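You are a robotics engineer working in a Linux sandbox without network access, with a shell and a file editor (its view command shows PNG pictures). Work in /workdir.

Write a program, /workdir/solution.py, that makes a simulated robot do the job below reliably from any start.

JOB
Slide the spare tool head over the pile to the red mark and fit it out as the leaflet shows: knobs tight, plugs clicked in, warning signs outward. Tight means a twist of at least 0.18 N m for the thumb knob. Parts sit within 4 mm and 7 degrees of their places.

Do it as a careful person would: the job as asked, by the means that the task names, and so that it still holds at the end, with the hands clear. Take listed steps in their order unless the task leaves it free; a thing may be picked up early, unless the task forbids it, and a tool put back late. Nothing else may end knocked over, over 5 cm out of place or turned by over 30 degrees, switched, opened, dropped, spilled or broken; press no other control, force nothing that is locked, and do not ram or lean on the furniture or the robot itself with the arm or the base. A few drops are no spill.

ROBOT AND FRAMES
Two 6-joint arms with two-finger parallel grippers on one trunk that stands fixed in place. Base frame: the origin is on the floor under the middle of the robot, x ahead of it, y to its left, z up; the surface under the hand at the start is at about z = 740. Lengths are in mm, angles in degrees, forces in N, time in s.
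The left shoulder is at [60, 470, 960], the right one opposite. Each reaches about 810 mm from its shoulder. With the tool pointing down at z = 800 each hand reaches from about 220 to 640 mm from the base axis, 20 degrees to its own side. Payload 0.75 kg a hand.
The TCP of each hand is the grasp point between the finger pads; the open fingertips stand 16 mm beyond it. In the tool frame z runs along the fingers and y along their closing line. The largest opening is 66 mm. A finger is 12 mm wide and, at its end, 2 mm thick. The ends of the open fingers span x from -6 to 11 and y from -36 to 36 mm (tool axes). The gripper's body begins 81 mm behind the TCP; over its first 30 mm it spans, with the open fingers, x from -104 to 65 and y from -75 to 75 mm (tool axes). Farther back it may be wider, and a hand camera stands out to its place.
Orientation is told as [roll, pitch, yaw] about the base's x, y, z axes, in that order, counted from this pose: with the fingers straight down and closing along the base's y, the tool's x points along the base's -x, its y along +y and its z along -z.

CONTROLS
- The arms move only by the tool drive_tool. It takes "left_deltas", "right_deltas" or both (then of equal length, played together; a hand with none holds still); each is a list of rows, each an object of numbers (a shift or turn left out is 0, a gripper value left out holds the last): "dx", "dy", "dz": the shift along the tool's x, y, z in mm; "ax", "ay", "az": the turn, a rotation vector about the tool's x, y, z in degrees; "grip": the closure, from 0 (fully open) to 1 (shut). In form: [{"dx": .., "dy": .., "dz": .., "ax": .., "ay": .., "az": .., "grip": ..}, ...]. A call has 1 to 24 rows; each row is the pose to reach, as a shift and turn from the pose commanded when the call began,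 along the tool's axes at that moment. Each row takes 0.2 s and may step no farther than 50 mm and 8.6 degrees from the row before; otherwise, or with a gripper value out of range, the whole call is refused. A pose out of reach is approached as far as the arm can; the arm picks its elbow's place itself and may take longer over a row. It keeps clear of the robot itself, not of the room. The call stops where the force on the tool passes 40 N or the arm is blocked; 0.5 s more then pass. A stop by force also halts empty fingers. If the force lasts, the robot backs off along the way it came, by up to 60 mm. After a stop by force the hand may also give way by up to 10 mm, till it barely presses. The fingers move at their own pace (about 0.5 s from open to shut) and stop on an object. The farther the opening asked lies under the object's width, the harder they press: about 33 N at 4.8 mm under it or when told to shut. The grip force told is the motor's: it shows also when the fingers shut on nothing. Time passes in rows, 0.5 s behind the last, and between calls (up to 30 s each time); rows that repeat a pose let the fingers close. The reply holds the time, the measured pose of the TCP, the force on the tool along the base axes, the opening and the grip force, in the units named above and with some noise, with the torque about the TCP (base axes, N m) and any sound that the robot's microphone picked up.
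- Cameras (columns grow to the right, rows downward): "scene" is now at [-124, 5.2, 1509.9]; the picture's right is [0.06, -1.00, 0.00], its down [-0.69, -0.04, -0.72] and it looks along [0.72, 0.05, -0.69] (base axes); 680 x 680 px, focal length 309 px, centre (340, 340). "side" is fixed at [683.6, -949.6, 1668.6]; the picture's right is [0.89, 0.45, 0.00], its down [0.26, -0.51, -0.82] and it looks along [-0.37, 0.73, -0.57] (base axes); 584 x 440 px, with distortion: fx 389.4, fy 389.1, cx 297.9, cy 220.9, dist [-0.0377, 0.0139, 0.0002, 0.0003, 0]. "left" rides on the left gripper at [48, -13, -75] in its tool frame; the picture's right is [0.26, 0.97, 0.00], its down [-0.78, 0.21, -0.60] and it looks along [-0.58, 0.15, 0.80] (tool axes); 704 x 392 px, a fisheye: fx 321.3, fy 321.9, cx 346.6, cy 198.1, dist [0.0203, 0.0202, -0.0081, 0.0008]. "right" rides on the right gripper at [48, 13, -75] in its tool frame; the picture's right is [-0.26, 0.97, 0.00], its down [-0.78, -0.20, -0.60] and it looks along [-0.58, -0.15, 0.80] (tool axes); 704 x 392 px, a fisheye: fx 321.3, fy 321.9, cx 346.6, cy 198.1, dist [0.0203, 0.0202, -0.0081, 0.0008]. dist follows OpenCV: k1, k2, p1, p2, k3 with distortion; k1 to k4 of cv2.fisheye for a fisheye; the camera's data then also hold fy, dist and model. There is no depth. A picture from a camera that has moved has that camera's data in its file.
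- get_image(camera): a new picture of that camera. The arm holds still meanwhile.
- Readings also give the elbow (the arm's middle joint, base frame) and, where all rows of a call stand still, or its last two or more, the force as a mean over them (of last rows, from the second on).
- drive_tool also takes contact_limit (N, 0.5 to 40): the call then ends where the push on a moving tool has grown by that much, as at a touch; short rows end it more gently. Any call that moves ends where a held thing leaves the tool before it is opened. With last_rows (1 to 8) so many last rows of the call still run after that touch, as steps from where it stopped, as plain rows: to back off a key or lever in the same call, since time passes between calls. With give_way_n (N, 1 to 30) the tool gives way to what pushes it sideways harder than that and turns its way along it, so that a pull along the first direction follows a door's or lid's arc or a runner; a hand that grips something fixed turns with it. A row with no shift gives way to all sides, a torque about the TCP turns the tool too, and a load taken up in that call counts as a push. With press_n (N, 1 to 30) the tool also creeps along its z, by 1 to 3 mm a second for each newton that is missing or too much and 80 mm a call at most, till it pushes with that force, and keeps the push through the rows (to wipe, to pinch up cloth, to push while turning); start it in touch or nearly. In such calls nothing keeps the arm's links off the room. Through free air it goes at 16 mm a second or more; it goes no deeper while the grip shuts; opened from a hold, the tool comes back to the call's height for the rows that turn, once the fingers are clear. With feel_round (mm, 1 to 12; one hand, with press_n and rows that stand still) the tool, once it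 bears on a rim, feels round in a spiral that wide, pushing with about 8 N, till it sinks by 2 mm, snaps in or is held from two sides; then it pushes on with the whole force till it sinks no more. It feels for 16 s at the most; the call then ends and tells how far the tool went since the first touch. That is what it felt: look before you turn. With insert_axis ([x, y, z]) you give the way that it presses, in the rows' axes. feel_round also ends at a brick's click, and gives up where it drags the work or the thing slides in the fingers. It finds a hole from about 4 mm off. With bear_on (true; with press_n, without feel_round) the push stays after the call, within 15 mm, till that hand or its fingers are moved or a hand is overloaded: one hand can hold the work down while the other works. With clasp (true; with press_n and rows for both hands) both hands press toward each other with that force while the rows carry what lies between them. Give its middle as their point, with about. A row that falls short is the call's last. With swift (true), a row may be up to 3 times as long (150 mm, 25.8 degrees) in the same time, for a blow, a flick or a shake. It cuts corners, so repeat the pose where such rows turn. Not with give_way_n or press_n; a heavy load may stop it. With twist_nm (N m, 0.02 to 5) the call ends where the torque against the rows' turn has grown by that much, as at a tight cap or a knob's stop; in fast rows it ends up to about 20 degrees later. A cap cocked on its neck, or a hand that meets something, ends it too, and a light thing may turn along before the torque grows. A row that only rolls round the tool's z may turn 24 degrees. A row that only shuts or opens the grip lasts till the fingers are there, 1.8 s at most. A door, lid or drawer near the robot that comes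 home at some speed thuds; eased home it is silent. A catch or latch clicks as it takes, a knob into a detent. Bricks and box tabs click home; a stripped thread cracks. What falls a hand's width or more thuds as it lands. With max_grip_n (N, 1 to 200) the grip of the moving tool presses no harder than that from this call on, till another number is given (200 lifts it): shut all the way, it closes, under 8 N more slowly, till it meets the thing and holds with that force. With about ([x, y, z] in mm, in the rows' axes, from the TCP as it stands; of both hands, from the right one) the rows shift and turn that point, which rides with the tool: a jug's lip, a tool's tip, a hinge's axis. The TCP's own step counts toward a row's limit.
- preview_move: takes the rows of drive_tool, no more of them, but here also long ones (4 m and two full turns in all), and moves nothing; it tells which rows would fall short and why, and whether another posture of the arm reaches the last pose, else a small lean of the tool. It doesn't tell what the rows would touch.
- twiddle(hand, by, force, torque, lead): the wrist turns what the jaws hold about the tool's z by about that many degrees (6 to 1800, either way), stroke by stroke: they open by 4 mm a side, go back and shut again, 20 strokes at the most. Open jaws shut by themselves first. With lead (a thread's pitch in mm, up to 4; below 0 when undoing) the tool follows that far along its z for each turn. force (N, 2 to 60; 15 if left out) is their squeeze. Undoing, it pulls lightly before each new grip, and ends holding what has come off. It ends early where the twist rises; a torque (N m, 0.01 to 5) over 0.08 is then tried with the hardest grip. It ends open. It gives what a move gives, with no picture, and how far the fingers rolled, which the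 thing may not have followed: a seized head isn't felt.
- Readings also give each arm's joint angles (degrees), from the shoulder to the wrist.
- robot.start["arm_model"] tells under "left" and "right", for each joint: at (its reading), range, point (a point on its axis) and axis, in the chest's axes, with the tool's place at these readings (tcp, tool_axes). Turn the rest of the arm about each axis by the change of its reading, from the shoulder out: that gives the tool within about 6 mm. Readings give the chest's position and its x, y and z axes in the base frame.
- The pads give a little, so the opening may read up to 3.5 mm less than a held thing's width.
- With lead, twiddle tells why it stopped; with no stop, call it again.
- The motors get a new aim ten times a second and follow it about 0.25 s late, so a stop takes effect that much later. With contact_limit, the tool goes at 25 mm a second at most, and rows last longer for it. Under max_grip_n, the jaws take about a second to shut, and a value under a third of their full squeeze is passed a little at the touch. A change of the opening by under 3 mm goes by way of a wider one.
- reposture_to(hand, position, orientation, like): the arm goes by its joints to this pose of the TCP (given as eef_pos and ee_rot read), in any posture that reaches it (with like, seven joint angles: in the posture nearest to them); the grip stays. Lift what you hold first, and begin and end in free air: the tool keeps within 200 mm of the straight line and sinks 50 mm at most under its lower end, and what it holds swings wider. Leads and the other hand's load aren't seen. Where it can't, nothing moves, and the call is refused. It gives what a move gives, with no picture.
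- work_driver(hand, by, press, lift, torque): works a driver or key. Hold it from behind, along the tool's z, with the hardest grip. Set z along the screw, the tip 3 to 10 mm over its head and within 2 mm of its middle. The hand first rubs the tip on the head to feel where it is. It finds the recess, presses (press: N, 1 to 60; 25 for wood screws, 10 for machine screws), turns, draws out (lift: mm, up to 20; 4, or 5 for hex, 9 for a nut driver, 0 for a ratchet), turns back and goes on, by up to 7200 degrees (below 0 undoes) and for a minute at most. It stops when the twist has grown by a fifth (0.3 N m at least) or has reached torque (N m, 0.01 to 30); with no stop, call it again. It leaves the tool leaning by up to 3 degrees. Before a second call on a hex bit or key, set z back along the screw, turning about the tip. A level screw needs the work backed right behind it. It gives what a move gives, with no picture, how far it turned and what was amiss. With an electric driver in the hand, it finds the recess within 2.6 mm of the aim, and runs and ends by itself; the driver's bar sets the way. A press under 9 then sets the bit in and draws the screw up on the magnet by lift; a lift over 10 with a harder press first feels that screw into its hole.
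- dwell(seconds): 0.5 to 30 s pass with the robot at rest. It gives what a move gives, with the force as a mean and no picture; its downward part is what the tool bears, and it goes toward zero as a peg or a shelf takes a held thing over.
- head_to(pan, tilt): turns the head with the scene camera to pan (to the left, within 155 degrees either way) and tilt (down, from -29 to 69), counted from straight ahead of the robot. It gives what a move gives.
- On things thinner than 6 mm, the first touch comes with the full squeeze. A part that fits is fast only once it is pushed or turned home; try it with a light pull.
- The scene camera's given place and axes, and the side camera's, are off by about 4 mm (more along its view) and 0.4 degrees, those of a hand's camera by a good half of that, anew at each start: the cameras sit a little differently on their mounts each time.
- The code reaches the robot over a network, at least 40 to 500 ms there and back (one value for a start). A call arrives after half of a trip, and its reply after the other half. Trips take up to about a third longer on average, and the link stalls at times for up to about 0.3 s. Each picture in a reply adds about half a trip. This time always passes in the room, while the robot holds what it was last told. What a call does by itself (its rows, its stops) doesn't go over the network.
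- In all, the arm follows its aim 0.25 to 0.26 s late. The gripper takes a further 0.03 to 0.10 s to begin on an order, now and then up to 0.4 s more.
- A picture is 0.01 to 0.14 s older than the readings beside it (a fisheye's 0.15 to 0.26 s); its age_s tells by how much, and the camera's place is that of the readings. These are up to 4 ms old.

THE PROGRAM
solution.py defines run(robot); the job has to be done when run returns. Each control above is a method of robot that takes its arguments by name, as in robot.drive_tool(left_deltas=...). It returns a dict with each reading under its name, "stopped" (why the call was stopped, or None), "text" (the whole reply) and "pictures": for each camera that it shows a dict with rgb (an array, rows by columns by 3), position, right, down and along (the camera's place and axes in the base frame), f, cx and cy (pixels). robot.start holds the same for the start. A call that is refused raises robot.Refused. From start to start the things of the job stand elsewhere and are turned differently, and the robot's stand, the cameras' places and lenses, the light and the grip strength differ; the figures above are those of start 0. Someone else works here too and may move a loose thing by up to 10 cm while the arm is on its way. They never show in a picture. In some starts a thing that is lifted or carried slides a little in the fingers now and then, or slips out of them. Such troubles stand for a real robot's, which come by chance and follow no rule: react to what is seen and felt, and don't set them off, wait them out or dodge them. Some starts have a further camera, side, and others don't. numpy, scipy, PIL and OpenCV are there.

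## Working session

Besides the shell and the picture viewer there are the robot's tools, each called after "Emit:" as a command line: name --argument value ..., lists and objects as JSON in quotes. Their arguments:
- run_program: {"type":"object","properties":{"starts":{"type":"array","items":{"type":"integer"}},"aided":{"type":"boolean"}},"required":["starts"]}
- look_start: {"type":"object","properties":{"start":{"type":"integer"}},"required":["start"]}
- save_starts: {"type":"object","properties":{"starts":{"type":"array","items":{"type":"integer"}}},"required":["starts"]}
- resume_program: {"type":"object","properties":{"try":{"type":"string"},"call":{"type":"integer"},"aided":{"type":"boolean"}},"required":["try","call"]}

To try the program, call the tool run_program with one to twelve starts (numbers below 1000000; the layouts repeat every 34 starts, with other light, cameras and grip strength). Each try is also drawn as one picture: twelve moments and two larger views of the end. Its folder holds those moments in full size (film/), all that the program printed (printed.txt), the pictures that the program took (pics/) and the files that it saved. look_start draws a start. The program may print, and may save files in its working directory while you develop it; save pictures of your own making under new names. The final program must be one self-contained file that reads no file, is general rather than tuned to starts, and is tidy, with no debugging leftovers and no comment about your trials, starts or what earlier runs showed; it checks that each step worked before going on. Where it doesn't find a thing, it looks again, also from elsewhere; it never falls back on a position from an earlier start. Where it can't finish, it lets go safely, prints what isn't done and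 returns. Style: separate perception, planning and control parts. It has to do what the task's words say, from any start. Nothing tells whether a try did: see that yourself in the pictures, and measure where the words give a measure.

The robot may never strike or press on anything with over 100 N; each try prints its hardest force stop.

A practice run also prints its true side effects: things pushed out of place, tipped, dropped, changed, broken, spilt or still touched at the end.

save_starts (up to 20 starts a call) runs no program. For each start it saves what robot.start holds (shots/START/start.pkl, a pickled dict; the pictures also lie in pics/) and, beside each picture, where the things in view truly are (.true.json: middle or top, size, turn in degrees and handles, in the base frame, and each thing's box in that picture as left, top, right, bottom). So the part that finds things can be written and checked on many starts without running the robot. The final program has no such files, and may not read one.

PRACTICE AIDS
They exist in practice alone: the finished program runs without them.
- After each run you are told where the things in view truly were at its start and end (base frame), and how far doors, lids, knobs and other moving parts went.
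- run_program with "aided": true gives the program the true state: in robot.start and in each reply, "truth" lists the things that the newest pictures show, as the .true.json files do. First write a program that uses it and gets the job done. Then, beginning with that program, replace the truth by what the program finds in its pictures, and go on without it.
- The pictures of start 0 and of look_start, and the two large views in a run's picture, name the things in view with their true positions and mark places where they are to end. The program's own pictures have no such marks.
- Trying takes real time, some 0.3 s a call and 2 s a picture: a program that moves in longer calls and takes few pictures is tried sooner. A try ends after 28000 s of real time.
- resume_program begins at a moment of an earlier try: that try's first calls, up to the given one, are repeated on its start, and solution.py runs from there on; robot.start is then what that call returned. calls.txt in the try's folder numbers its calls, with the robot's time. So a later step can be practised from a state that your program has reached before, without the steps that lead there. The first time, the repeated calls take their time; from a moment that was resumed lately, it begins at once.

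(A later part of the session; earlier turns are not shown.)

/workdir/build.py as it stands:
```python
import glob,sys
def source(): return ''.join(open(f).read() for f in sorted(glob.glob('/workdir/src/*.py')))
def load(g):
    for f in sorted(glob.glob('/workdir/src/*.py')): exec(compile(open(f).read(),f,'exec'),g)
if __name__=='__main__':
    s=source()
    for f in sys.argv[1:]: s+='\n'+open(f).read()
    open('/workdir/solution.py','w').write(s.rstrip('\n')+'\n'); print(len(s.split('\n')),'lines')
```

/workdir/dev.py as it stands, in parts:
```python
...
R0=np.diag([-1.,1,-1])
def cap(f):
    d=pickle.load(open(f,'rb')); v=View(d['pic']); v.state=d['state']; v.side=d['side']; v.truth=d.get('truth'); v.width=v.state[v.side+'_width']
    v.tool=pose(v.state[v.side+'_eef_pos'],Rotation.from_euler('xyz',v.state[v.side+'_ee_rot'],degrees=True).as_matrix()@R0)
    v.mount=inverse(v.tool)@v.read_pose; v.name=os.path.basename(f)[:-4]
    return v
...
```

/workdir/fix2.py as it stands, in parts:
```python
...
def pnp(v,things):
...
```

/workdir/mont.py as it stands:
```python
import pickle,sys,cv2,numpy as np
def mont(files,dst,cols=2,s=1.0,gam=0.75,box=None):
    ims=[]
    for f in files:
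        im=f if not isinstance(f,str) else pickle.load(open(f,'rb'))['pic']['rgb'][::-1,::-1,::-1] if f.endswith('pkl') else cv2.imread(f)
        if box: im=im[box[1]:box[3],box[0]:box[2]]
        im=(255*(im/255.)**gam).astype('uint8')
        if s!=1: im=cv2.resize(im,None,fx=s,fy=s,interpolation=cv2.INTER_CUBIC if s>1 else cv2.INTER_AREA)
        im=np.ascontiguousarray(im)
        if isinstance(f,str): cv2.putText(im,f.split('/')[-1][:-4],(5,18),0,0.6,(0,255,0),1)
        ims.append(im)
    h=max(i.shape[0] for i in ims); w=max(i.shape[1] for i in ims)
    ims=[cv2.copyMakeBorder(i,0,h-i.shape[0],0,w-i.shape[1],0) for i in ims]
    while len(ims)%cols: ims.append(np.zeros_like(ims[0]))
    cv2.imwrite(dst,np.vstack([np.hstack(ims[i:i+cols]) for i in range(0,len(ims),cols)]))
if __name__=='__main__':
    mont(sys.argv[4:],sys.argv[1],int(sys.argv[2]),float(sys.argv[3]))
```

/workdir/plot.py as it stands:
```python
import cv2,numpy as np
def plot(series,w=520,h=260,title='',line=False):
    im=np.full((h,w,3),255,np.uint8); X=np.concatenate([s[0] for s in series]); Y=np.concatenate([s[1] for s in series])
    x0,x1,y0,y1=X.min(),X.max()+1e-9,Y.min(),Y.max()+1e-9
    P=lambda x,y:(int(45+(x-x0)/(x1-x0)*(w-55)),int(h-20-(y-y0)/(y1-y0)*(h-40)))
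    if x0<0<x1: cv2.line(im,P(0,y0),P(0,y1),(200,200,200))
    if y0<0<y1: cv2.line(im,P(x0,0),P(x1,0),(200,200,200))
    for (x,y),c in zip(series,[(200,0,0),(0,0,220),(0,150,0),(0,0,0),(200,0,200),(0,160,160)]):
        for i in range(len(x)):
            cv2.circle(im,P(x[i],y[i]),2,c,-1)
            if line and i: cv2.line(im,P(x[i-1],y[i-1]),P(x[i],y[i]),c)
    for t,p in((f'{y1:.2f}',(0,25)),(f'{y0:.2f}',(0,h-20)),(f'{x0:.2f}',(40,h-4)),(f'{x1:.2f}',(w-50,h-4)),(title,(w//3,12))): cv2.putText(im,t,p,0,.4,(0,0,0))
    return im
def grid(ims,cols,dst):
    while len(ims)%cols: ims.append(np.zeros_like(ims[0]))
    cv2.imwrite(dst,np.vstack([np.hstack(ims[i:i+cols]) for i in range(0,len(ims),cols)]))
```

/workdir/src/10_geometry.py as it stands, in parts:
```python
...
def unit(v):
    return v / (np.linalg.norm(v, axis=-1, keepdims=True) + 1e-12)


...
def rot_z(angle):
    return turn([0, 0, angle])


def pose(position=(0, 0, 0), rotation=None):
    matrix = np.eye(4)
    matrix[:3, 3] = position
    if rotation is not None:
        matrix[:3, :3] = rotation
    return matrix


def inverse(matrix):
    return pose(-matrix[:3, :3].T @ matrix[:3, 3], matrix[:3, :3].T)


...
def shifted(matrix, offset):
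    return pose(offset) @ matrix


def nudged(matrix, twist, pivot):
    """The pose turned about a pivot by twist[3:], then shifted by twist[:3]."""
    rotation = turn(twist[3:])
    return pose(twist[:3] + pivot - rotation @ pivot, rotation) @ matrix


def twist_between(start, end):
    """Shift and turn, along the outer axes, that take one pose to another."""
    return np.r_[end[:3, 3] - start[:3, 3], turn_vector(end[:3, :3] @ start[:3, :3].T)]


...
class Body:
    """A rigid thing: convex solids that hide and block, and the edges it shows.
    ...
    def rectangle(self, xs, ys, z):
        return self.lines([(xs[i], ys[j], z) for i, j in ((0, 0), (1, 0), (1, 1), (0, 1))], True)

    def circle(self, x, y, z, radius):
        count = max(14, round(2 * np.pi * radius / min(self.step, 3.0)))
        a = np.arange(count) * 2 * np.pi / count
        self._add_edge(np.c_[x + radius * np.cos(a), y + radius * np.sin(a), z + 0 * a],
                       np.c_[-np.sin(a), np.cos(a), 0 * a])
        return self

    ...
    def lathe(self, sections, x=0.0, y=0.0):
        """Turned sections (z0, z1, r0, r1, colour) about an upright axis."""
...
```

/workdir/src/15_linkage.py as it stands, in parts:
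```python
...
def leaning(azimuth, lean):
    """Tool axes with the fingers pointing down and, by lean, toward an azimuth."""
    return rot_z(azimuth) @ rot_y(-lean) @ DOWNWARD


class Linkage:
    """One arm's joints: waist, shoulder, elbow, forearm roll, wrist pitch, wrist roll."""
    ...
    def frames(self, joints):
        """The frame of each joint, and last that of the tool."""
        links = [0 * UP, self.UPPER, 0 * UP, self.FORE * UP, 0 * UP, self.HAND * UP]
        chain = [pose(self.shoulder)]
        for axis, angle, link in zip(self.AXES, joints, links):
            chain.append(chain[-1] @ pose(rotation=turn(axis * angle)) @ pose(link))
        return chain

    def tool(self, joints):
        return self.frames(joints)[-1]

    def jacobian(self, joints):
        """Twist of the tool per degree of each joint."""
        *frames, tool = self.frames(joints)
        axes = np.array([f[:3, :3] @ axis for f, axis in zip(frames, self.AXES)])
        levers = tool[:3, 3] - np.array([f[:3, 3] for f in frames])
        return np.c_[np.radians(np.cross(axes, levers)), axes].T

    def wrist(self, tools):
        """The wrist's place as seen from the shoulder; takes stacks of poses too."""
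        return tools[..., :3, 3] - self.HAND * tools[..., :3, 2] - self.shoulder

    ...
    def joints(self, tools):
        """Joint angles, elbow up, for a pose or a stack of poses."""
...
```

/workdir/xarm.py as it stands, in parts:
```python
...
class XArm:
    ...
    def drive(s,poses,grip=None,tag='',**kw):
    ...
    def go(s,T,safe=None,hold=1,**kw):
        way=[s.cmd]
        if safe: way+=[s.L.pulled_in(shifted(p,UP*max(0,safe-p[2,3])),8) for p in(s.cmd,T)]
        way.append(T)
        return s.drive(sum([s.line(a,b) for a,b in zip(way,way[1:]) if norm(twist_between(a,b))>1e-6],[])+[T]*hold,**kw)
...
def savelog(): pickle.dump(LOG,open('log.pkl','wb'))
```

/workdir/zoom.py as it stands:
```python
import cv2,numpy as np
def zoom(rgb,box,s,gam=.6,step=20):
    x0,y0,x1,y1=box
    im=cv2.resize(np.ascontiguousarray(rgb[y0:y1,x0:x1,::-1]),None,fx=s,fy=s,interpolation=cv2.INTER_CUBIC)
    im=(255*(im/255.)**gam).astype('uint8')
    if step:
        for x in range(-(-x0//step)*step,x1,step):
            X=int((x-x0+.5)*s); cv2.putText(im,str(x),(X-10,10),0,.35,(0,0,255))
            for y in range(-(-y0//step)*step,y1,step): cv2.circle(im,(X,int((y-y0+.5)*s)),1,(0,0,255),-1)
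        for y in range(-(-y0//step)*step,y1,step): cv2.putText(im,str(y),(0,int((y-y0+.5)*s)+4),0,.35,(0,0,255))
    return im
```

View /workdir/v/a.png

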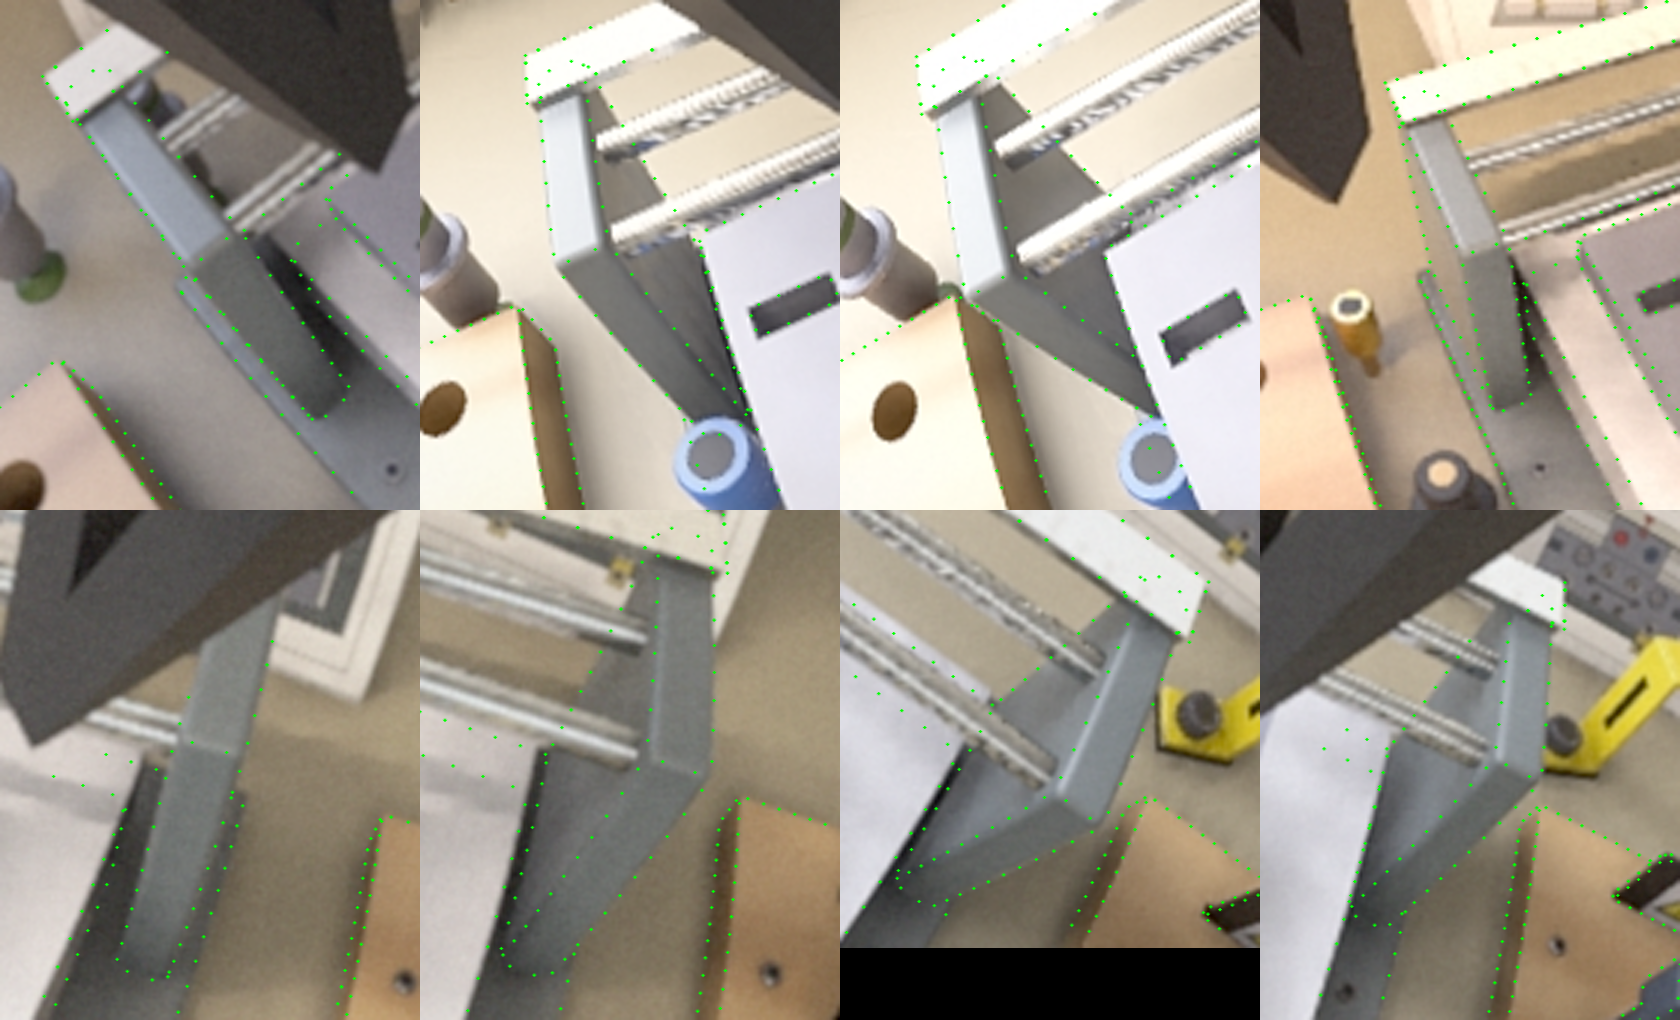

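```bash
cd /workdir; cat > src/22_fixture.py <<'E'


# The fixture, about the table point under the head. The frame and the racks are
# given about the head's first place, with x ahead and y to the left.
TRAVEL = 40.0                   # of the head, toward -y, from its first place to the mark
PLATE_TOP, CARRIAGE_TOP, STUD_TOP = 99.7, 111.5, 115.5
HANDLE = vec(46.3, 30, 138)


def make_head():
    head = Body(4.0)
    head.box((-70.1, 16.5), (-140.3, 140.3), (86.5, PLATE_TOP), "plate")
    head.box((15.8, 78.8), (-55.2, 55.2), (86.5, CARRIAGE_TOP), "plate", edges=False)
    head.rectangle((15.8, 78.8), (-55.2, 55.2), CARRIAGE_TOP)
    head.circle(46, -30, CARRIAGE_TOP, 3.3)
    head.lathe([(CARRIAGE_TOP, 123, 6, 6, "steel"), (123, 150.5, 11, 11, "red")], *HANDLE[:2])
    for side in (1, -1):
        for x, y, radius in ((-8, 74, 12.9), (-10, 24, 9.8), (-57.9, 22, 3.4)):
            head.circle(x, side * y, PLATE_TOP, radius)
        head.rectangle((-20.1, -11.7), (side * 112.8, side * 133.3), PLATE_TOP)
        head.lathe([(PLATE_TOP, STUD_TOP, 2.6, 2.6, "steel")], -58.2, side * 86)
        head.box((-42.9, -29.1), (side * 38.5, side * 50.5), (PLATE_TOP, 113), "black")
    return head


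def make_frame():
    frame, middle = Body(9.0), -TRAVEL / 2

    def across(half):
        return middle - half, middle + half

    frame.box((-89.6, 96.6), across(203.8), (0, 9.3), "grey")
    frame.box((-65.1, 50), across(170.5), (9.3, 45.2), "paper")
    frame.box((78, 101), across(199), (107, 112.2), "paper")
    for side in (1, -1):
        frame.box((19.6, 97.5), (middle + side * 182.2, middle + side * 197.8), (9.3, 106.1), "grey")
    for x in (31, 62):
        frame.box((x - 5, x + 5), across(182), (91, 101), "steel", edges=False)
    return frame


def make_racks():
    racks = Body(9.0)
    racks.box((-19.8, 100.6), (-440.6, -270.3), (0, 14.8), "wood")
    racks.box((-130.3, 90.5), (230.2, 401), (0, 26.5), "wood")
    return racks


HEAD, FRAME, RACKS = make_head(), make_frame(), make_racks()
E
cat > em.py <<'E'
from dev import *
from fix2 import pnp
D=pickle.load(open('pnp7.pkl','rb')); O=pose((490,20,740)); th=[(HEAD,O),(FRAME,O),(RACKS,O)]
out={}
for f in sorted(glob.glob('runs/007_*/cap/*.pkl')):
    v=cap(f); r=pnp(v,th)
    if r and r.support>.5 and r.spread[:3].max()<.7: out[f]=(v.pose,r.spread,r.support)
print(len(out),np.median([o[1] for o in out.values()],0),np.median([o[2] for o in out.values()]))
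pickle.dump(out,open('pnp7b.pkl','wb'))
E
python em.py
cat > em2.py <<'E'
from dev import *
from scipy.optimize import least_squares
D=pickle.load(open('pnp7b.pkl','rb'))
for st in(2,9,17):
  for side in('left','right'):
    L=Linkage((60,470 if side=='left' else -470,960)); R=[]
    for f in D:
        if f'start{st}/' in f:
            v=cap(f)
            if v.side==side: R.append((L.joints(v.tool),v.tool,v.mount,D[f][0],v.name))
    def design(q,T,M,kind):
        C=T@M; J=L.jacobian(q); J=np.r_[J[:3]+np.radians(np.cross(J[3:].T,C[:3,3]-T[:3,3])).T,J[3:]]
        B=np.zeros((6,6)); B[:3,:3]=B[3:,3:]=T[:3,:3]
        W=np.eye(6); W[:3,3:]=np.radians(np.cross(np.eye(3),C[:3,3]-L.shoulder)).T
        g=L.jacobian(q)[2]/5
        return {'mount':B,'joints':np.c_[B,J],'flex':np.c_[B,J,J[:,1:5]*g[1:5]],'base':np.c_[B,J,W],'tool+world':np.c_[B,np.eye(6)],'all':np.c_[B,J,J[:,1:5]*g[1:5],W]}[kind]
    for kind in('mount','joints','flex','base','tool+world','all'):
        A=np.concatenate([design(q,T,M,kind) for q,T,M,_,_ in R]); b=np.concatenate([twist_between(T@M,P) for q,T,M,P,_ in R]); w=np.tile([1,1,1,4,4,4],len(R))
        x=np.linalg.solve((A*w[:,None]**2).T@A+np.eye(A.shape[1])*.02,A.T@(b*w*w)); r=(b-A@x).reshape(-1,6)
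        print(st,side[0],len(R),kind,r.std(0).round(2),x.round(1) if kind in('joints','flex') else '')
E
python em2.py
```

```text
119 [0.31 0.3  0.29 0.05 0.08 0.05] 0.696434736251831
2 l 20 mount [0.58 1.32 1.   0.48 1.26 0.52] 
2 l 20 joints [0.71 0.96 0.94 0.06 0.1  0.05] [ 1.2 -2.4 -0.2  0.  -0.   2.4  0.5 -0.9  0.8 -2.3 -1.2 -1.5]
2 l 20 flex [0.71 0.95 0.63 0.09 0.12 0.05] [ 0.9 -2.5  0.7  0.  -0.1  2.2  0.5 -1.8  1.1 -2.3 -1.1 -1.3 -0.4  0.2 -1.1 -0.3]
2 l 20 base [0.39 0.23 0.36 0.04 0.08 0.05] 
2 l 20 tool+world [0.55 0.7  0.92 0.13 0.29 0.38] 
2 l 20 all [0.4  0.22 0.33 0.04 0.09 0.05] 
2 r 20 mount [1.12 1.04 1.28 1.63 1.49 0.78] 
2 r 20 joints [0.71 0.62 0.62 0.07 0.09 0.07] [ 1.7  1.7  4.9 -0.1 -0.1  0.9 -1.2 -0.7  0.4  4.2 -0.5  0.8]
2 r 20 flex [0.74 0.6  0.37 0.08 0.08 0.07] [ 1.5  1.7  5.5 -0.  -0.2  0.9 -1.2 -1.1  1.5  4.2 -0.5  0.8 -0.2  1.  -0.9 -1.5]
2 r 20 base [0.34 0.27 0.29 0.08 0.08 0.07] 
2 r 20 tool+world [0.62 0.87 1.25 0.33 0.48 0.48] 
2 r 20 all [0.35 0.3  0.22 0.07 0.07 0.07] 
9 l 21 mount [3.66 1.65 1.39 1.99 0.99 0.77] 
9 l 21 joints [0.51 0.65 0.64 0.06 0.11 0.04] [ 0.7 -0.3  1.4 -0.1  0.1 -1.4 -1.7 -0.2  0.5  3.9 -1.9 -0.8]
9 l 21 flex [0.49 0.68 0.38 0.05 0.13 0.05] [ 0.7 -0.   2.1 -0.1  0.2 -1.2 -1.7 -0.8  0.7  4.  -1.9 -1.1 -0.3  0.2 -0.1 -0.4]
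9 l 21 base [0.35 0.3  0.24 0.04 0.09 0.04] 
9 l 21 tool+world [1.13 0.99 1.4  0.51 0.21 0.58] 
9 l 21 all [0.35 0.29 0.24 0.04 0.09 0.04] 
9 r 18 mount [0.75 1.17 1.86 0.8  1.59 0.67] 
9 r 18 joints [0.48 0.46 1.03 0.08 0.13 0.06] [-0.4 -1.1 -8.   0.3 -0.1 -1.6  0.8  1.  -0.2 -3.1  0.5 -3. ]
9 r 18 flex [0.47 0.42 1.02 0.07 0.12 0.04] [-0.1 -1.  -8.3  0.3  0.1 -1.5  0.8  0.9 -0.3 -3.1  0.4 -3.1 -0.  -0.1  1.2  0.6]
9 r 18 base [0.38 0.25 0.38 0.05 0.09 0.04] 
9 r 18 tool+world [0.59 0.81 1.87 0.13 0.22 0.39] 
9 r 18 all [0.37 0.26 0.37 0.04 0.09 0.04] 
17 l 22 mount [0.89 0.7  0.7  0.64 0.66 0.44] 
17 l 22 joints [0.57 0.6  0.73 0.09 0.11 0.07] [ 0.7 -0.8  0.8 -0.2 -0.1  0.  -0.6  0.2 -0.4  1.9  0.6 -0.3]
17 l 22 flex [0.56 0.5  0.6  0.09 0.13 0.07] [ 0.5 -0.7  0.9 -0.2 -0.1  0.1 -0.6  0.2 -1.1  1.9  0.6 -0.4  0.  -0.7 -0.2  0.2]
17 l 22 base [0.5  0.45 0.59 0.09 0.1  0.08] 
17 l 22 tool+world [0.83 0.62 0.69 0.19 0.24 0.41] 
17 l 22 all [0.47 0.42 0.4  0.1  0.11 0.07] 
17 r 18 mount [1.46 0.83 1.25 0.79 0.82 0.53] 
17 r 18 joints [0.41 0.35 0.64 0.06 0.1  0.08] [ 2.7 -1.1 -4.9  0.2  0.1 -0.1  1.   0.7 -0.4 -2.9 -0.1 -1.2]
17 r 18 flex [0.41 0.35 0.63 0.06 0.09 0.09] [ 2.8 -1.2 -4.4  0.2  0.1 -0.2  1.   0.4 -0.3 -3.  -0.2 -1.2 -0.1  0.1  0.1 -0.6]
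17 r 18 base [0.35 0.34 0.42 0.06 0.09 0.07] 
17 r 18 tool+world [0.69 0.56 1.25 0.2  0.19 0.32] 
17 r 18 all [0.35 0.34 0.39 0.06 0.08 0.07] 
```

```bash
cd /workdir; cat > em3.py <<'E'
from dev import *
from scipy.optimize import least_squares
D=pickle.load(open('pnp7b.pkl','rb'))
for st in(2,9,17):
  for side in('left','right'):
    L=Linkage((60,470 if side=='left' else -470,960)); V=[cap(f) for f in D if f'start{st}/' in f and f.split('/')[-1][0]==side[0]]
    Ps=[D[f][0] for f in D if f'start{st}/' in f and f.split('/')[-1][0]==side[0]]
    M=cap(f'runs/007_start{st}/cap/{side[0]}start.pkl').mount
    if st==2: print(M, np.std([twist_between(M,v.mount) for v in V],0))
    Q=[L.joints(v.read_pose@inverse(M)) for v in V]
    def model(x,q):
        g=L.jacobian(q)[2]/5
        T=nudged(L.tool(q+x[:6]+np.r_[0,x[18:20]*g[1:3],0,x[20]*g[4],0]),x[6:12],L.shoulder)
        return T@nudged(M,x[12:18],M[:3,3])
    for name,sb,sr,sf in(('j',1e-3,1e-3,1e-3),('shift',3,1e-3,1e-3),('base',3,.4,1e-3),('shift+flex',3,1e-3,1)):
        sig=np.r_[[2.5]*6,[sb]*3,[sr]*3,[2.5]*3,[.3]*3,[sf]*3]
        f=lambda x:np.concatenate([twist_between(model(x,q),P)/vec(.3,.3,.3,.07,.07,.07) for q,P in zip(Q,Ps)]+[x/sig])
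        s=least_squares(f,np.zeros(21)); r=s.fun[:-21].reshape(-1,6)*vec(.3,.3,.3,.07,.07,.07); x=s.x
        print(st,side[0],name,r.std(0).round(2),*([x[:6].round(1),x[6:12].round(1),x[12:18].round(1),x[18:].round(1)] if name!='j' else []))
E
python em3.py; python - <<'E'
import pickle
d=pickle.load(open('/workdir/runs/007_start2/cap/lh0.pkl','rb')); print({k:v for k,v in d['pic'].items() if k!='rgb'})
E
```

```text
[[  0.26  -0.78  -0.58  46.58]
 [  0.97   0.2    0.15 -12.77]
 [ -0.    -0.6    0.8  -75.3 ]
 [  0.     0.     0.     1.  ]] [0.41 0.28 0.21 0.03 0.04 0.04]
2 l j [0.7  0.95 0.93 0.05 0.1  0.06]
2 l shift [0.4  0.27 0.46 0.04 0.09 0.05] [ 0.7 -0.  -0.3 -2.3 -1.1  1. ] [-6.1  3.1 -0.7 -0.   0.   0. ] [-1.6 -3.3 -2.2  0.1  0.1  0.1] [-0. -0.  0.]
2 l base [0.39 0.22 0.35 0.03 0.09 0.05] [ 0.6 -0.2 -0.4 -2.2 -1.1  1. ] [-6.7  3.  -0.3  0.   0.3  0. ] [-1.7 -3.3 -2.2 -0.   0.   0.1] [-0. -0. -0.]
2 l shift+flex [0.4  0.27 0.45 0.04 0.1  0.05] [ 0.7 -0.  -0.4 -2.3 -1.1  1. ] [-6.1  3.1 -0.7 -0.   0.   0. ] [-1.6 -3.3 -2.2  0.1  0.1  0.1] [-0.  -0.   0.1]
[[ -0.26  -0.78  -0.58  47.83]
 [  0.97  -0.21  -0.15  11.84]
 [ -0.    -0.6    0.8  -75.97]
 [  0.     0.     0.     1.  ]] [0.25 0.41 0.3  0.05 0.04 0.04]
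2 r j [0.72 0.62 0.65 0.06 0.1  0.07]
2 r shift [0.34 0.27 0.34 0.07 0.08 0.07] [-1.2 -0.1 -0.4  4.2 -0.4  1.7] [-2.2 -3.7 -0.6  0.   0.  -0. ] [ 0.6  1.6  4.2 -0.  -0.   0. ] [ 0.  0. -0.]
2 r base [0.33 0.27 0.3  0.07 0.08 0.07] [-1.2 -0.1 -0.4  4.1 -0.4  1.6] [-2.8 -3.5 -0.1 -0.   0.2 -0. ] [ 0.6  1.6  4.4 -0.  -0.1  0. ] [ 0. -0. -0.]
2 r shift+flex [0.35 0.31 0.29 0.06 0.07 0.07] [-1.2  0.1 -0.1  4.2 -0.5  1.6] [-2.5 -3.8  0.2  0.   0.  -0. ] [ 0.7  1.6  4.7 -0.  -0.1  0. ] [ 0.1  0.3 -0.9]
9 l j [0.48 0.58 0.58 0.06 0.1  0.04]
9 l shift [0.37 0.28 0.36 0.04 0.08 0.04] [-1.2  0.3  0.1  4.  -2.  -1.7] [-5.7 -1.9  0.5  0.  -0.  -0. ] [ 0.6  1.6  0.7 -0.   0.2 -0. ] [-0. -0. -0.]
9 l base [0.35 0.29 0.26 0.04 0.07 0.03] [-1.2 -0.1  0.1  3.9 -1.9 -1.8] [-4.8 -1.7  0.2  0.4  0.1 -0. ] [ 0.7  1.6  0.7  0.   0.1 -0. ] [-0. -0. -0.]
9 l shift+flex [0.36 0.26 0.33 0.04 0.08 0.04] [-1.2  0.1 -0.   4.  -1.9 -1.7] [-5.5 -2.   0.2  0.  -0.  -0. ] [ 0.6  1.6  0.8 -0.   0.2 -0. ] [-0.1 -0.1  0.1]
9 r j [0.48 0.42 0.98 0.08 0.12 0.06]
9 r shift [0.5  0.28 0.98 0.07 0.12 0.05] [ 0.8  0.7  0.3 -3.2  0.2 -4.6] [ 0.2  1.6  2.3 -0.  -0.   0. ] [ 0.5  0.1 -6.   0.3 -0.1 -0.1] [-0.  0.  0.]
9 r base [0.38 0.23 0.37 0.04 0.09 0.03] [ 0.7  0.4  0.4 -2.6  0.4 -4.7] [ 2.   1.7 -0.1 -0.4 -0.6  0. ] [ 0.6  0.2 -6.3  0.1 -0.1 -0.1] [0. 0. 0.]
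9 r shift+flex [0.5  0.26 0.96 0.08 0.12 0.06] [ 0.7  0.3  0.6 -3.2  0.3 -4.6] [ 0.5  2.2  1.5 -0.  -0.   0. ] [ 0.7 -0.  -6.1  0.3 -0.1 -0.1] [-0.2  0.2  0.1]
17 l j [0.56 0.61 0.73 0.09 0.12 0.07]
17 l shift [0.53 0.52 0.74 0.08 0.12 0.07] [-0.4  0.3 -0.6  1.9  0.7 -0. ] [-1.9 -0.3 -1.5 -0.   0.  -0. ] [ 0.  -0.5 -0.4 -0.2 -0.   0. ] [-0. -0. -0.]
17 l base [0.5  0.45 0.59 0.09 0.1  0.07] [-0.5 -0.2 -0.7  2.   0.8 -0.1] [-2.  -0.3 -1.3  0.3  0.6 -0. ] [ 0.1 -0.5 -0.6 -0.3 -0.2  0. ] [-0. -0. -0.]
17 l shift+flex [0.53 0.49 0.58 0.09 0.13 0.07] [-0.5  0.7 -1.4  1.9  0.5 -0.1] [-2.1  0.2  1.2 -0.   0.  -0. ] [ 0.1 -0.5  1.1 -0.2 -0.   0. ] [ 0.2 -0.8  0.3]
17 r j [0.39 0.34 0.58 0.06 0.1  0.09]
17 r shift [0.37 0.35 0.58 0.06 0.1  0.09] [ 1.   0.7 -0.2 -3.  -0.3 -1.4] [ 0.1  0.3  0.9 -0.  -0.   0. ] [ 3.1 -0.9 -4.5  0.2  0.1  0. ] [-0. -0. -0.]
17 r base [0.34 0.33 0.41 0.06 0.1  0.07] [ 0.9  0.2 -0.2 -2.7 -0.2 -1.4] [ 1.   0.1  0.6 -0.6 -0.   0. ] [ 3.2 -0.8 -4.5  0.1  0.  -0. ] [-0. -0. -0.]
17 r shift+flex [0.36 0.34 0.57 0.06 0.09 0.09] [ 1.   0.3 -0.  -3.  -0.3 -1.4] [ 0.4  0.7  0.4 -0.  -0.   0. ] [ 3.3 -0.9 -4.   0.2  0.1  0. ] [-0.2  0.2 -0.7]
{'position': array([281.1,  63.6, 989.4]), 'right': array([ 0.3083,  0.95  , -0.0504]), 'down': array([ 0.5341, -0.1291,  0.8356]), 'along': array([ 0.7872, -0.2845, -0.5471]), 'f': 321.3, 'cx': 346.6, 'cy': 198.1, 'fy': 321.9, 'dist': array([ 0.0203,  0.0202, -0.0081,  0.0008]), 'model': 'fisheye', 'age_s': 0.24}
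```

```bash
cd /workdir; cat > fr.py <<'E'
from dev import *
from plot import *
rows=[]
for st in(2,9,17):
    for e in pickle.load(open(f'runs/007_start{st}/log.pkl','rb')):
        L=Linkage((60,470 if e['side']=='left' else -470,960)); qs=L.joints(np.array([e['before'][0]]+e['rows'])); q=L.joints(e['tool'])
        if len(qs)<6: continue
        d=qs[-1]-qs[-5]; J=L.jacobian(q); tau=(J[:3].T@e['F'][:3]*np.degrees(1)/1000+J[3:].T@e['F'][3:])
        fr=L.frames(q); az=unit(L.wrist(e['tool'])*(1,1,0))
        rows.append(dict(st=st,side=e['side'],lag=qs[-1]-q,d=d,tau=tau,q=q,g=-J[2]*np.degrees(1)/1000))
pickle.dump(rows,open('fr.pkl','wb'))
ims=[]
G=[[r for r in rows if r['st']==st and r['side']==s] for st in(2,9,17) for s in('left','right')]
for j in range(6): ims.append(plot([(np.clip([r['d'][j] for r in g],-8,8),np.array([r['lag'][j] for r in g])) for g in G],w=420,h=230,title=f'lag vs move j{j}'))
for j in range(6): ims.append(plot([(np.array([r['lag'][j] for r in g]),np.array([r['tau'][j] for r in g])) for g in G],w=420,h=230,title=f'tau vs lag j{j}'))
for j in (1,2,4): ims.append(plot([(np.array([r['g'][j] for r in g]),np.array([r['lag'][j] for r in g])) for g in G],w=420,h=230,title=f'lag vs lever j{j}'))
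grid(ims,3,'v/a.png')
E
python fr.py
```

```text
(no output)
```

View /workdir/v/a.png

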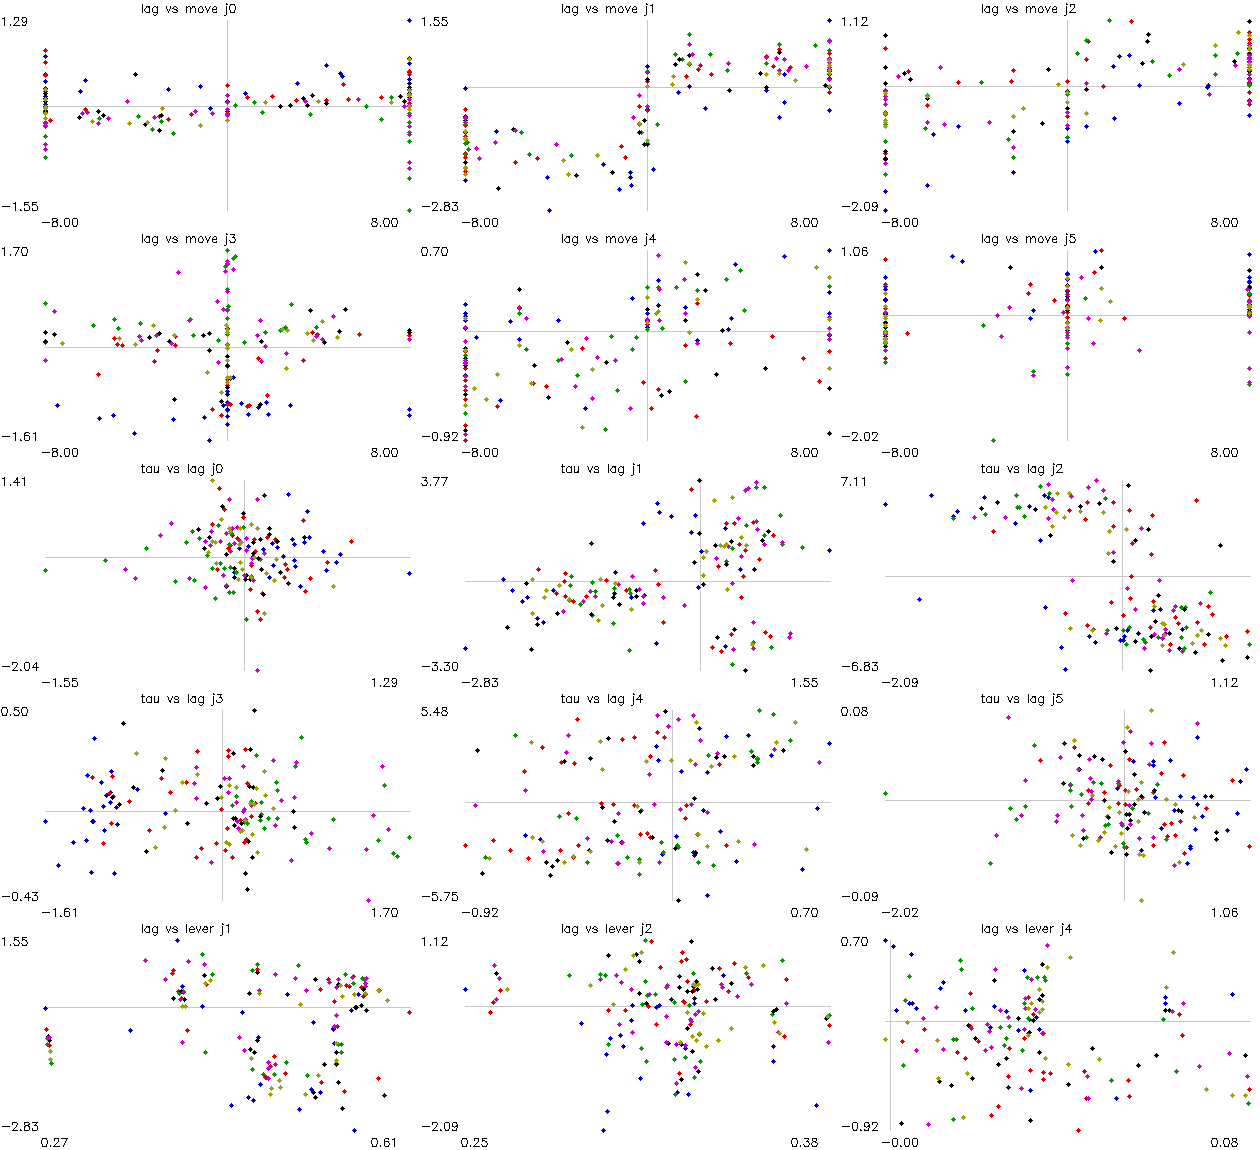

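```bash
cd /workdir; cat > fr2.py <<'E'
from dev import *
from plot import *
from scipy.optimize import least_squares
G=[]
for st in(2,9,17):
  for side in('left','right'):
    E=[e for e in pickle.load(open(f'runs/007_start{st}/log.pkl','rb')) if e['side']==side]; L=Linkage((60,470 if side=='left' else -470,960))
    first=E[0]['before'][0]
    def calc(x):
        out=[]; state=np.zeros(6); 
        for e in E:
            qs=L.joints(np.array([nudged(T,x,first[:3,3]) for T in [e['before'][0]]+e['rows']]))
            for d in np.diff(qs,axis=0): state=np.clip(state+d/vec(.3,1,.5,.3,.3,.3),-1,1)
            q=L.joints(e['tool']); out.append((qs[-1]-q,state.copy(),-L.jacobian(q)[2]*np.degrees(1)/1000,qs[-1]-qs[max(0,len(qs)-4)]))
        return [np.array(a) for a in zip(*out)]
    def f(x):
        lag,s,g,_=calc(x[:6]); return np.r_[((lag-s*x[6:12]-np.c_[0*g[:,0],g[:,1:3]*x[12:14],0*g[:,3:]])*vec(3,1.5,1.5,1,1,1)).ravel(),x[:3]*.02,x[3:6]*.1]
    s=least_squares(f,np.zeros(14),loss='soft_l1',f_scale=.3,max_nfev=15); lag,state,g,d=calc(s.x[:6])
    print(st,side,s.x[:6].round(1),s.x[6:].round(2),(s.fun[:-6].reshape(-1,6)/vec(3,1.5,1.5,1,1,1)).std(0), 'first',Rotation.from_matrix(first[:3,:3]@R0).as_euler('xyz',degrees=True))
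    G.append((lag,state,g,d))
ims=[plot([(np.clip(d[:,j],-8,8),lag[:,j]) for lag,s,g,d in G],w=420,h=230,title=f'lag vs move j{j}') for j in range(6)]
ims+=[plot([(g[:,j],lag[:,j]) for lag,s,g,d in G],w=420,h=230,title=f'lag vs lever j{j}') for j in (1,2,4)]
grid(ims,3,'v/a.png')
E
python fr2.py
```

```text
2 left [-1.3 -0.7  6.4  1.  -0.6  0. ] [ 0.16  1.04  0.44  0.1   0.13  0.22 -2.27 -1.07] [0.16 0.4  0.47 0.13 0.23 0.19] first [-1.4  1.4  0.1]
2 right [-0.7 -0.4  8.   0.8 -0.6 -0.1] [ 0.18  1.16  0.39  0.14  0.19  0.2  -2.92 -0.63] [0.12 0.38 0.33 0.15 0.25 0.21] first [-0.5  0.4  0. ]
9 left [-0.7  1.3 10.1 -1.2 -0.5  0.1] [ 0.14  1.15  0.61  0.11  0.2   0.23 -2.87 -0.68] [0.12 0.32 0.33 0.13 0.3  0.18] first [ 0.8  0.4 -0.1]
9 right [-0.6 -0.2  5.5  0.6 -0.7 -0.1] [ 0.16  1.04  0.46  0.13  0.24  0.21 -2.81 -0.87] [0.12 0.32 0.28 0.15 0.24 0.22] first [-0.4  0.6  0.1]
17 left [-0.6  0.8  9.4 -1.1 -0.6  0.1] [ 0.14  1.11  0.5   0.11  0.26  0.16 -2.61 -1.42] [0.1  0.24 0.21 0.17 0.23 0.23] first [ 0.7  0.4 -0. ]
17 right [-1.3 -0.6  3.2  0.3 -0.5 -0. ] [ 0.2   1.12  0.44  0.12  0.29  0.21 -2.8  -0.03] [0.15 0.28 0.32 0.16 0.25 0.21] first [-0.2  0.5  0. ]
```

View /workdir/v/a.png

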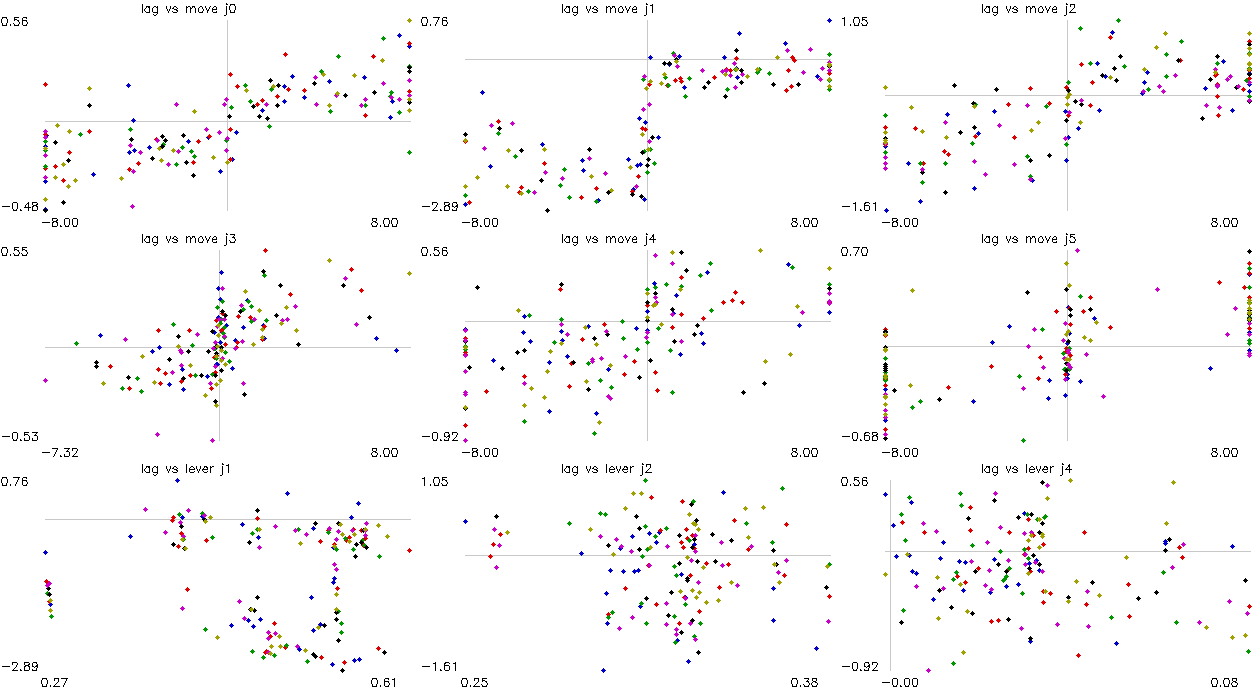

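```bash
cd /workdir
cat > solution.py <<'E'
import sys; sys.path.insert(0,'/workdir')
from xarm import *
def run(robot):
    rng=np.random.default_rng(1); a=XArm(robot,'left'); L=a.L; R=[]
    def anchor(T):
        a.last=robot.reposture_to(hand='left',position=T[:3,3].tolist(),orientation=Rotation.from_matrix(T[:3,:3]@DOWNWARD).as_euler('xyz',degrees=True).tolist(),like=a.last['left_joint angles']); a.cmd=T
    def band(q):
        g=-L.jacobian(q)[2]*np.degrees(1)/1000
        return vec(0,-2.7*g[1],-.8*g[2],0,0,0),vec(.16,2.1*g[1],.46,.12,.2,.2)
    anchor(pose((340,200,1000),leaning(0,0))); print(a.last['text'][:200])
    for D,t in((520,5),(660,30)):
      home=pose(L.shoulder*(1,1,0)+rot_z(-45)@vec(D,0,930),leaning(-45,t))
      a.go(home)
      for mode,(hold,neutral,gain) in enumerate(((1,0,1),(1,1,1),(3,1,1),(3,1,.6),(0,0,0))):
        for i in range(24):
            now=a.tool; tgt=shifted(home,rng.normal(size=3)*(1.0 if i%2 else 3))
            q0,q=L.joints(now),L.joints(tgt); sag,play=band(q); s=np.clip((q-q0)/.03,-1,1)
            rows=[L.tool(q+sag+gain*play*s)]*(1+hold)+[L.tool(q+sag)]*neutral
            a.drive(rows); t1=a.tool
            if i%4==0: a.last=robot.dwell(seconds=1.0)
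            R.append(dict(D=D,mode=mode,dq=q-q0,err=L.joints(t1)-q,tw=twist_between(tgt,t1),creep=twist_between(t1,a.tool) if i%4==0 else None))
    pickle.dump(R,open('res.pkl','wb')); savelog()
E
```

```text
(no output)
```

Emit:
run_program --starts '[2]'

```text
start 2: the program ran to its end; ended at 444 s after 303 calls; force stops 0; side effects: none; picture: runs/008_start2/film.png
truly, at the start (base frame, mm): lifting sucker middle [466.0, 233.0, 777.0], turned -45.0 degrees; forwarding sucker middle [615.0, 179.0, 777.0], turned 0.0 degrees; sheet separator middle [328.0, -16.0, 774.0], turned -74.0 degrees; rear guide middle [495.0, -290.0, 777.0], turned -90.0 degrees; lifting sucker middle [350.0, 179.0, 777.0], turned 117.0 degrees; forwarding sucker middle [638.0, 244.0, 777.0], turned 125.0 degrees; sheet separator middle [296.0, -174.0, 774.0], turned -49.0 degrees; rear guide middle [495.0, -380.0, 777.0], turned -90.0 degrees; sucker guard middle [565.0, -335.0, 764.0], turned -90.0 degrees; blower nozzle middle [639.0, 370.0, 763.0], turned -74.0 degrees; thumb knob middle [727.0, -327.0, 754.0], turned 114.0 degrees; blower nozzle middle [346.0, 505.0, 763.0], turned -15.0 degrees; thumb knob middle [352.0, -73.0, 754.0], turned -165.0 degrees; vacuum valve middle [306.0, 332.0, 761.0], turned -96.0 degrees; spare tool head middle [489.0, 21.0, 836.0], slid to 0.0 (shut 0.0, open 40.0)
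truly, at the end (base frame, mm): lifting sucker middle [466.0, 233.0, 777.0], turned -45.0 degrees; forwarding sucker middle [615.0, 179.0, 777.0], turned 0.0 degrees; sheet separator middle [328.0, -16.0, 774.0], turned -74.0 degrees; rear guide middle [495.0, -290.0, 777.0], turned -90.0 degrees; lifting sucker middle [350.0, 179.0, 777.0], turned 117.0 degrees; forwarding sucker middle [638.0, 244.0, 777.0], turned 125.0 degrees; sheet separator middle [296.0, -174.0, 774.0], turned -49.0 degrees; rear guide middle [495.0, -380.0, 777.0], turned -90.0 degrees; sucker guard middle [565.0, -335.0, 764.0], turned -90.0 degrees; blower nozzle middle [639.0, 370.0, 763.0], turned -74.0 degrees; thumb knob middle [727.0, -327.0, 754.0], turned 114.0 degrees; blower nozzle middle [346.0, 505.0, 763.0], turned -15.0 degrees; thumb knob middle [352.0, -73.0, 754.0], turned -165.0 degrees; vacuum valve middle [306.0, 332.0, 761.0], turned -96.0 degrees; spare tool head middle [489.0, 21.0, 836.0], slid to 0.0 (shut 0.0, open 40.0); leaflet middle [785.0, -49.0, 873.0], turned -100.0 degrees
truly, parts that move: spare tool head slides from 0 (shut) to 40 (open) mm: 0 at the start, 0 to 0 on the way, 0 at the end
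time_s: 2.6
left_eef_pos: [340.6, 200.9, 999.7]
left_ee_rot: [0.1, 0.1, -0.1]
left_wrist_force: [2.7, -2.1, 5.7]
left_moment: [0.16, 0.2, 0.02]
left_width: 66.0
left_finger_force: 0.0
left_joint angle
```

```bash
cd /workdir; cat > t2.py <<'E'
from dev import *
from plot import *
R=pickle.load(open(sorted(glob.glob('runs/*/res.pkl'))[-1],'rb')); ims=[]
for D in sorted({r['D'] for r in R}):
    for m in sorted({r['mode'] for r in R}):
        r=[x for x in R if x['D']==D and x['mode']==m]; A=lambda k:np.array([x[k] for x in r if x[k] is not None])
        print(D,m,'mean',A('tw').mean(0),'sd',A('tw').std(0),'creep',np.abs(A('creep')).mean(0)[:3])
for m in(1,2):
  for j in range(6): ims.append(plot([(np.array([x['dq'][j] for x in R if x['D']==D and x['mode']==m]),np.array([x['err'][j]+x['dq'][j] for x in R if x['D']==D and x['mode']==m])) for D in(520,660)],w=400,h=230,title=f'm{m} got vs asked j{j}'))
grid(ims,3,'v/a.png')
E
python t2.py
```

```text
520 0 mean [-0.63  0.95 -0.81  0.16  0.1   0.05] sd [0.91 0.98 1.19 0.15 0.18 0.09] creep [0.28 0.27 0.72]
520 1 mean [ 0.14  0.68 -1.42  0.18  0.12  0.05] sd [0.83 0.83 1.57 0.13 0.1  0.09] creep [0.22 0.17 0.23]
520 2 mean [-0.19  0.78 -1.31  0.22  0.14  0.07] sd [0.79 0.7  1.3  0.14 0.12 0.11] creep [0.13 0.13 0.17]
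520 3 mean [-0.44  1.27 -0.85  0.19  0.17  0.07] sd [0.72 0.81 2.46 0.18 0.19 0.09] creep [0.08 0.1  0.25]
520 4 mean [-0.25  0.77 -0.73  0.22 -0.04  0.06] sd [1.62 1.36 2.49 0.18 0.2  0.05] creep [0.3  0.22 0.53]
660 0 mean [ 0.1  -0.19 -0.36  0.14  0.06  0.15] sd [0.92 0.73 2.   0.19 0.18 0.12] creep [0.17 0.08 0.47]
660 1 mean [-0.23  0.68  0.36  0.14  0.01  0.09] sd [0.92 0.79 2.19 0.16 0.12 0.09] creep [0.15 0.12 1.08]
660 2 mean [-0.38  1.28  0.17  0.17  0.06  0.04] sd [1.04 0.84 2.21 0.19 0.17 0.09] creep [0.08 0.2  0.53]
660 3 mean [-0.25  1.22 -0.84  0.16  0.04  0.05] sd [0.84 0.9  4.1  0.23 0.24 0.11] creep [0.23 0.1  0.3 ]
660 4 mean [-0.73  0.8   0.72  0.11 -0.01  0.07] sd [1.29 1.55 8.05 0.46 0.46 0.03] creep [0.15 0.37 0.35]
```

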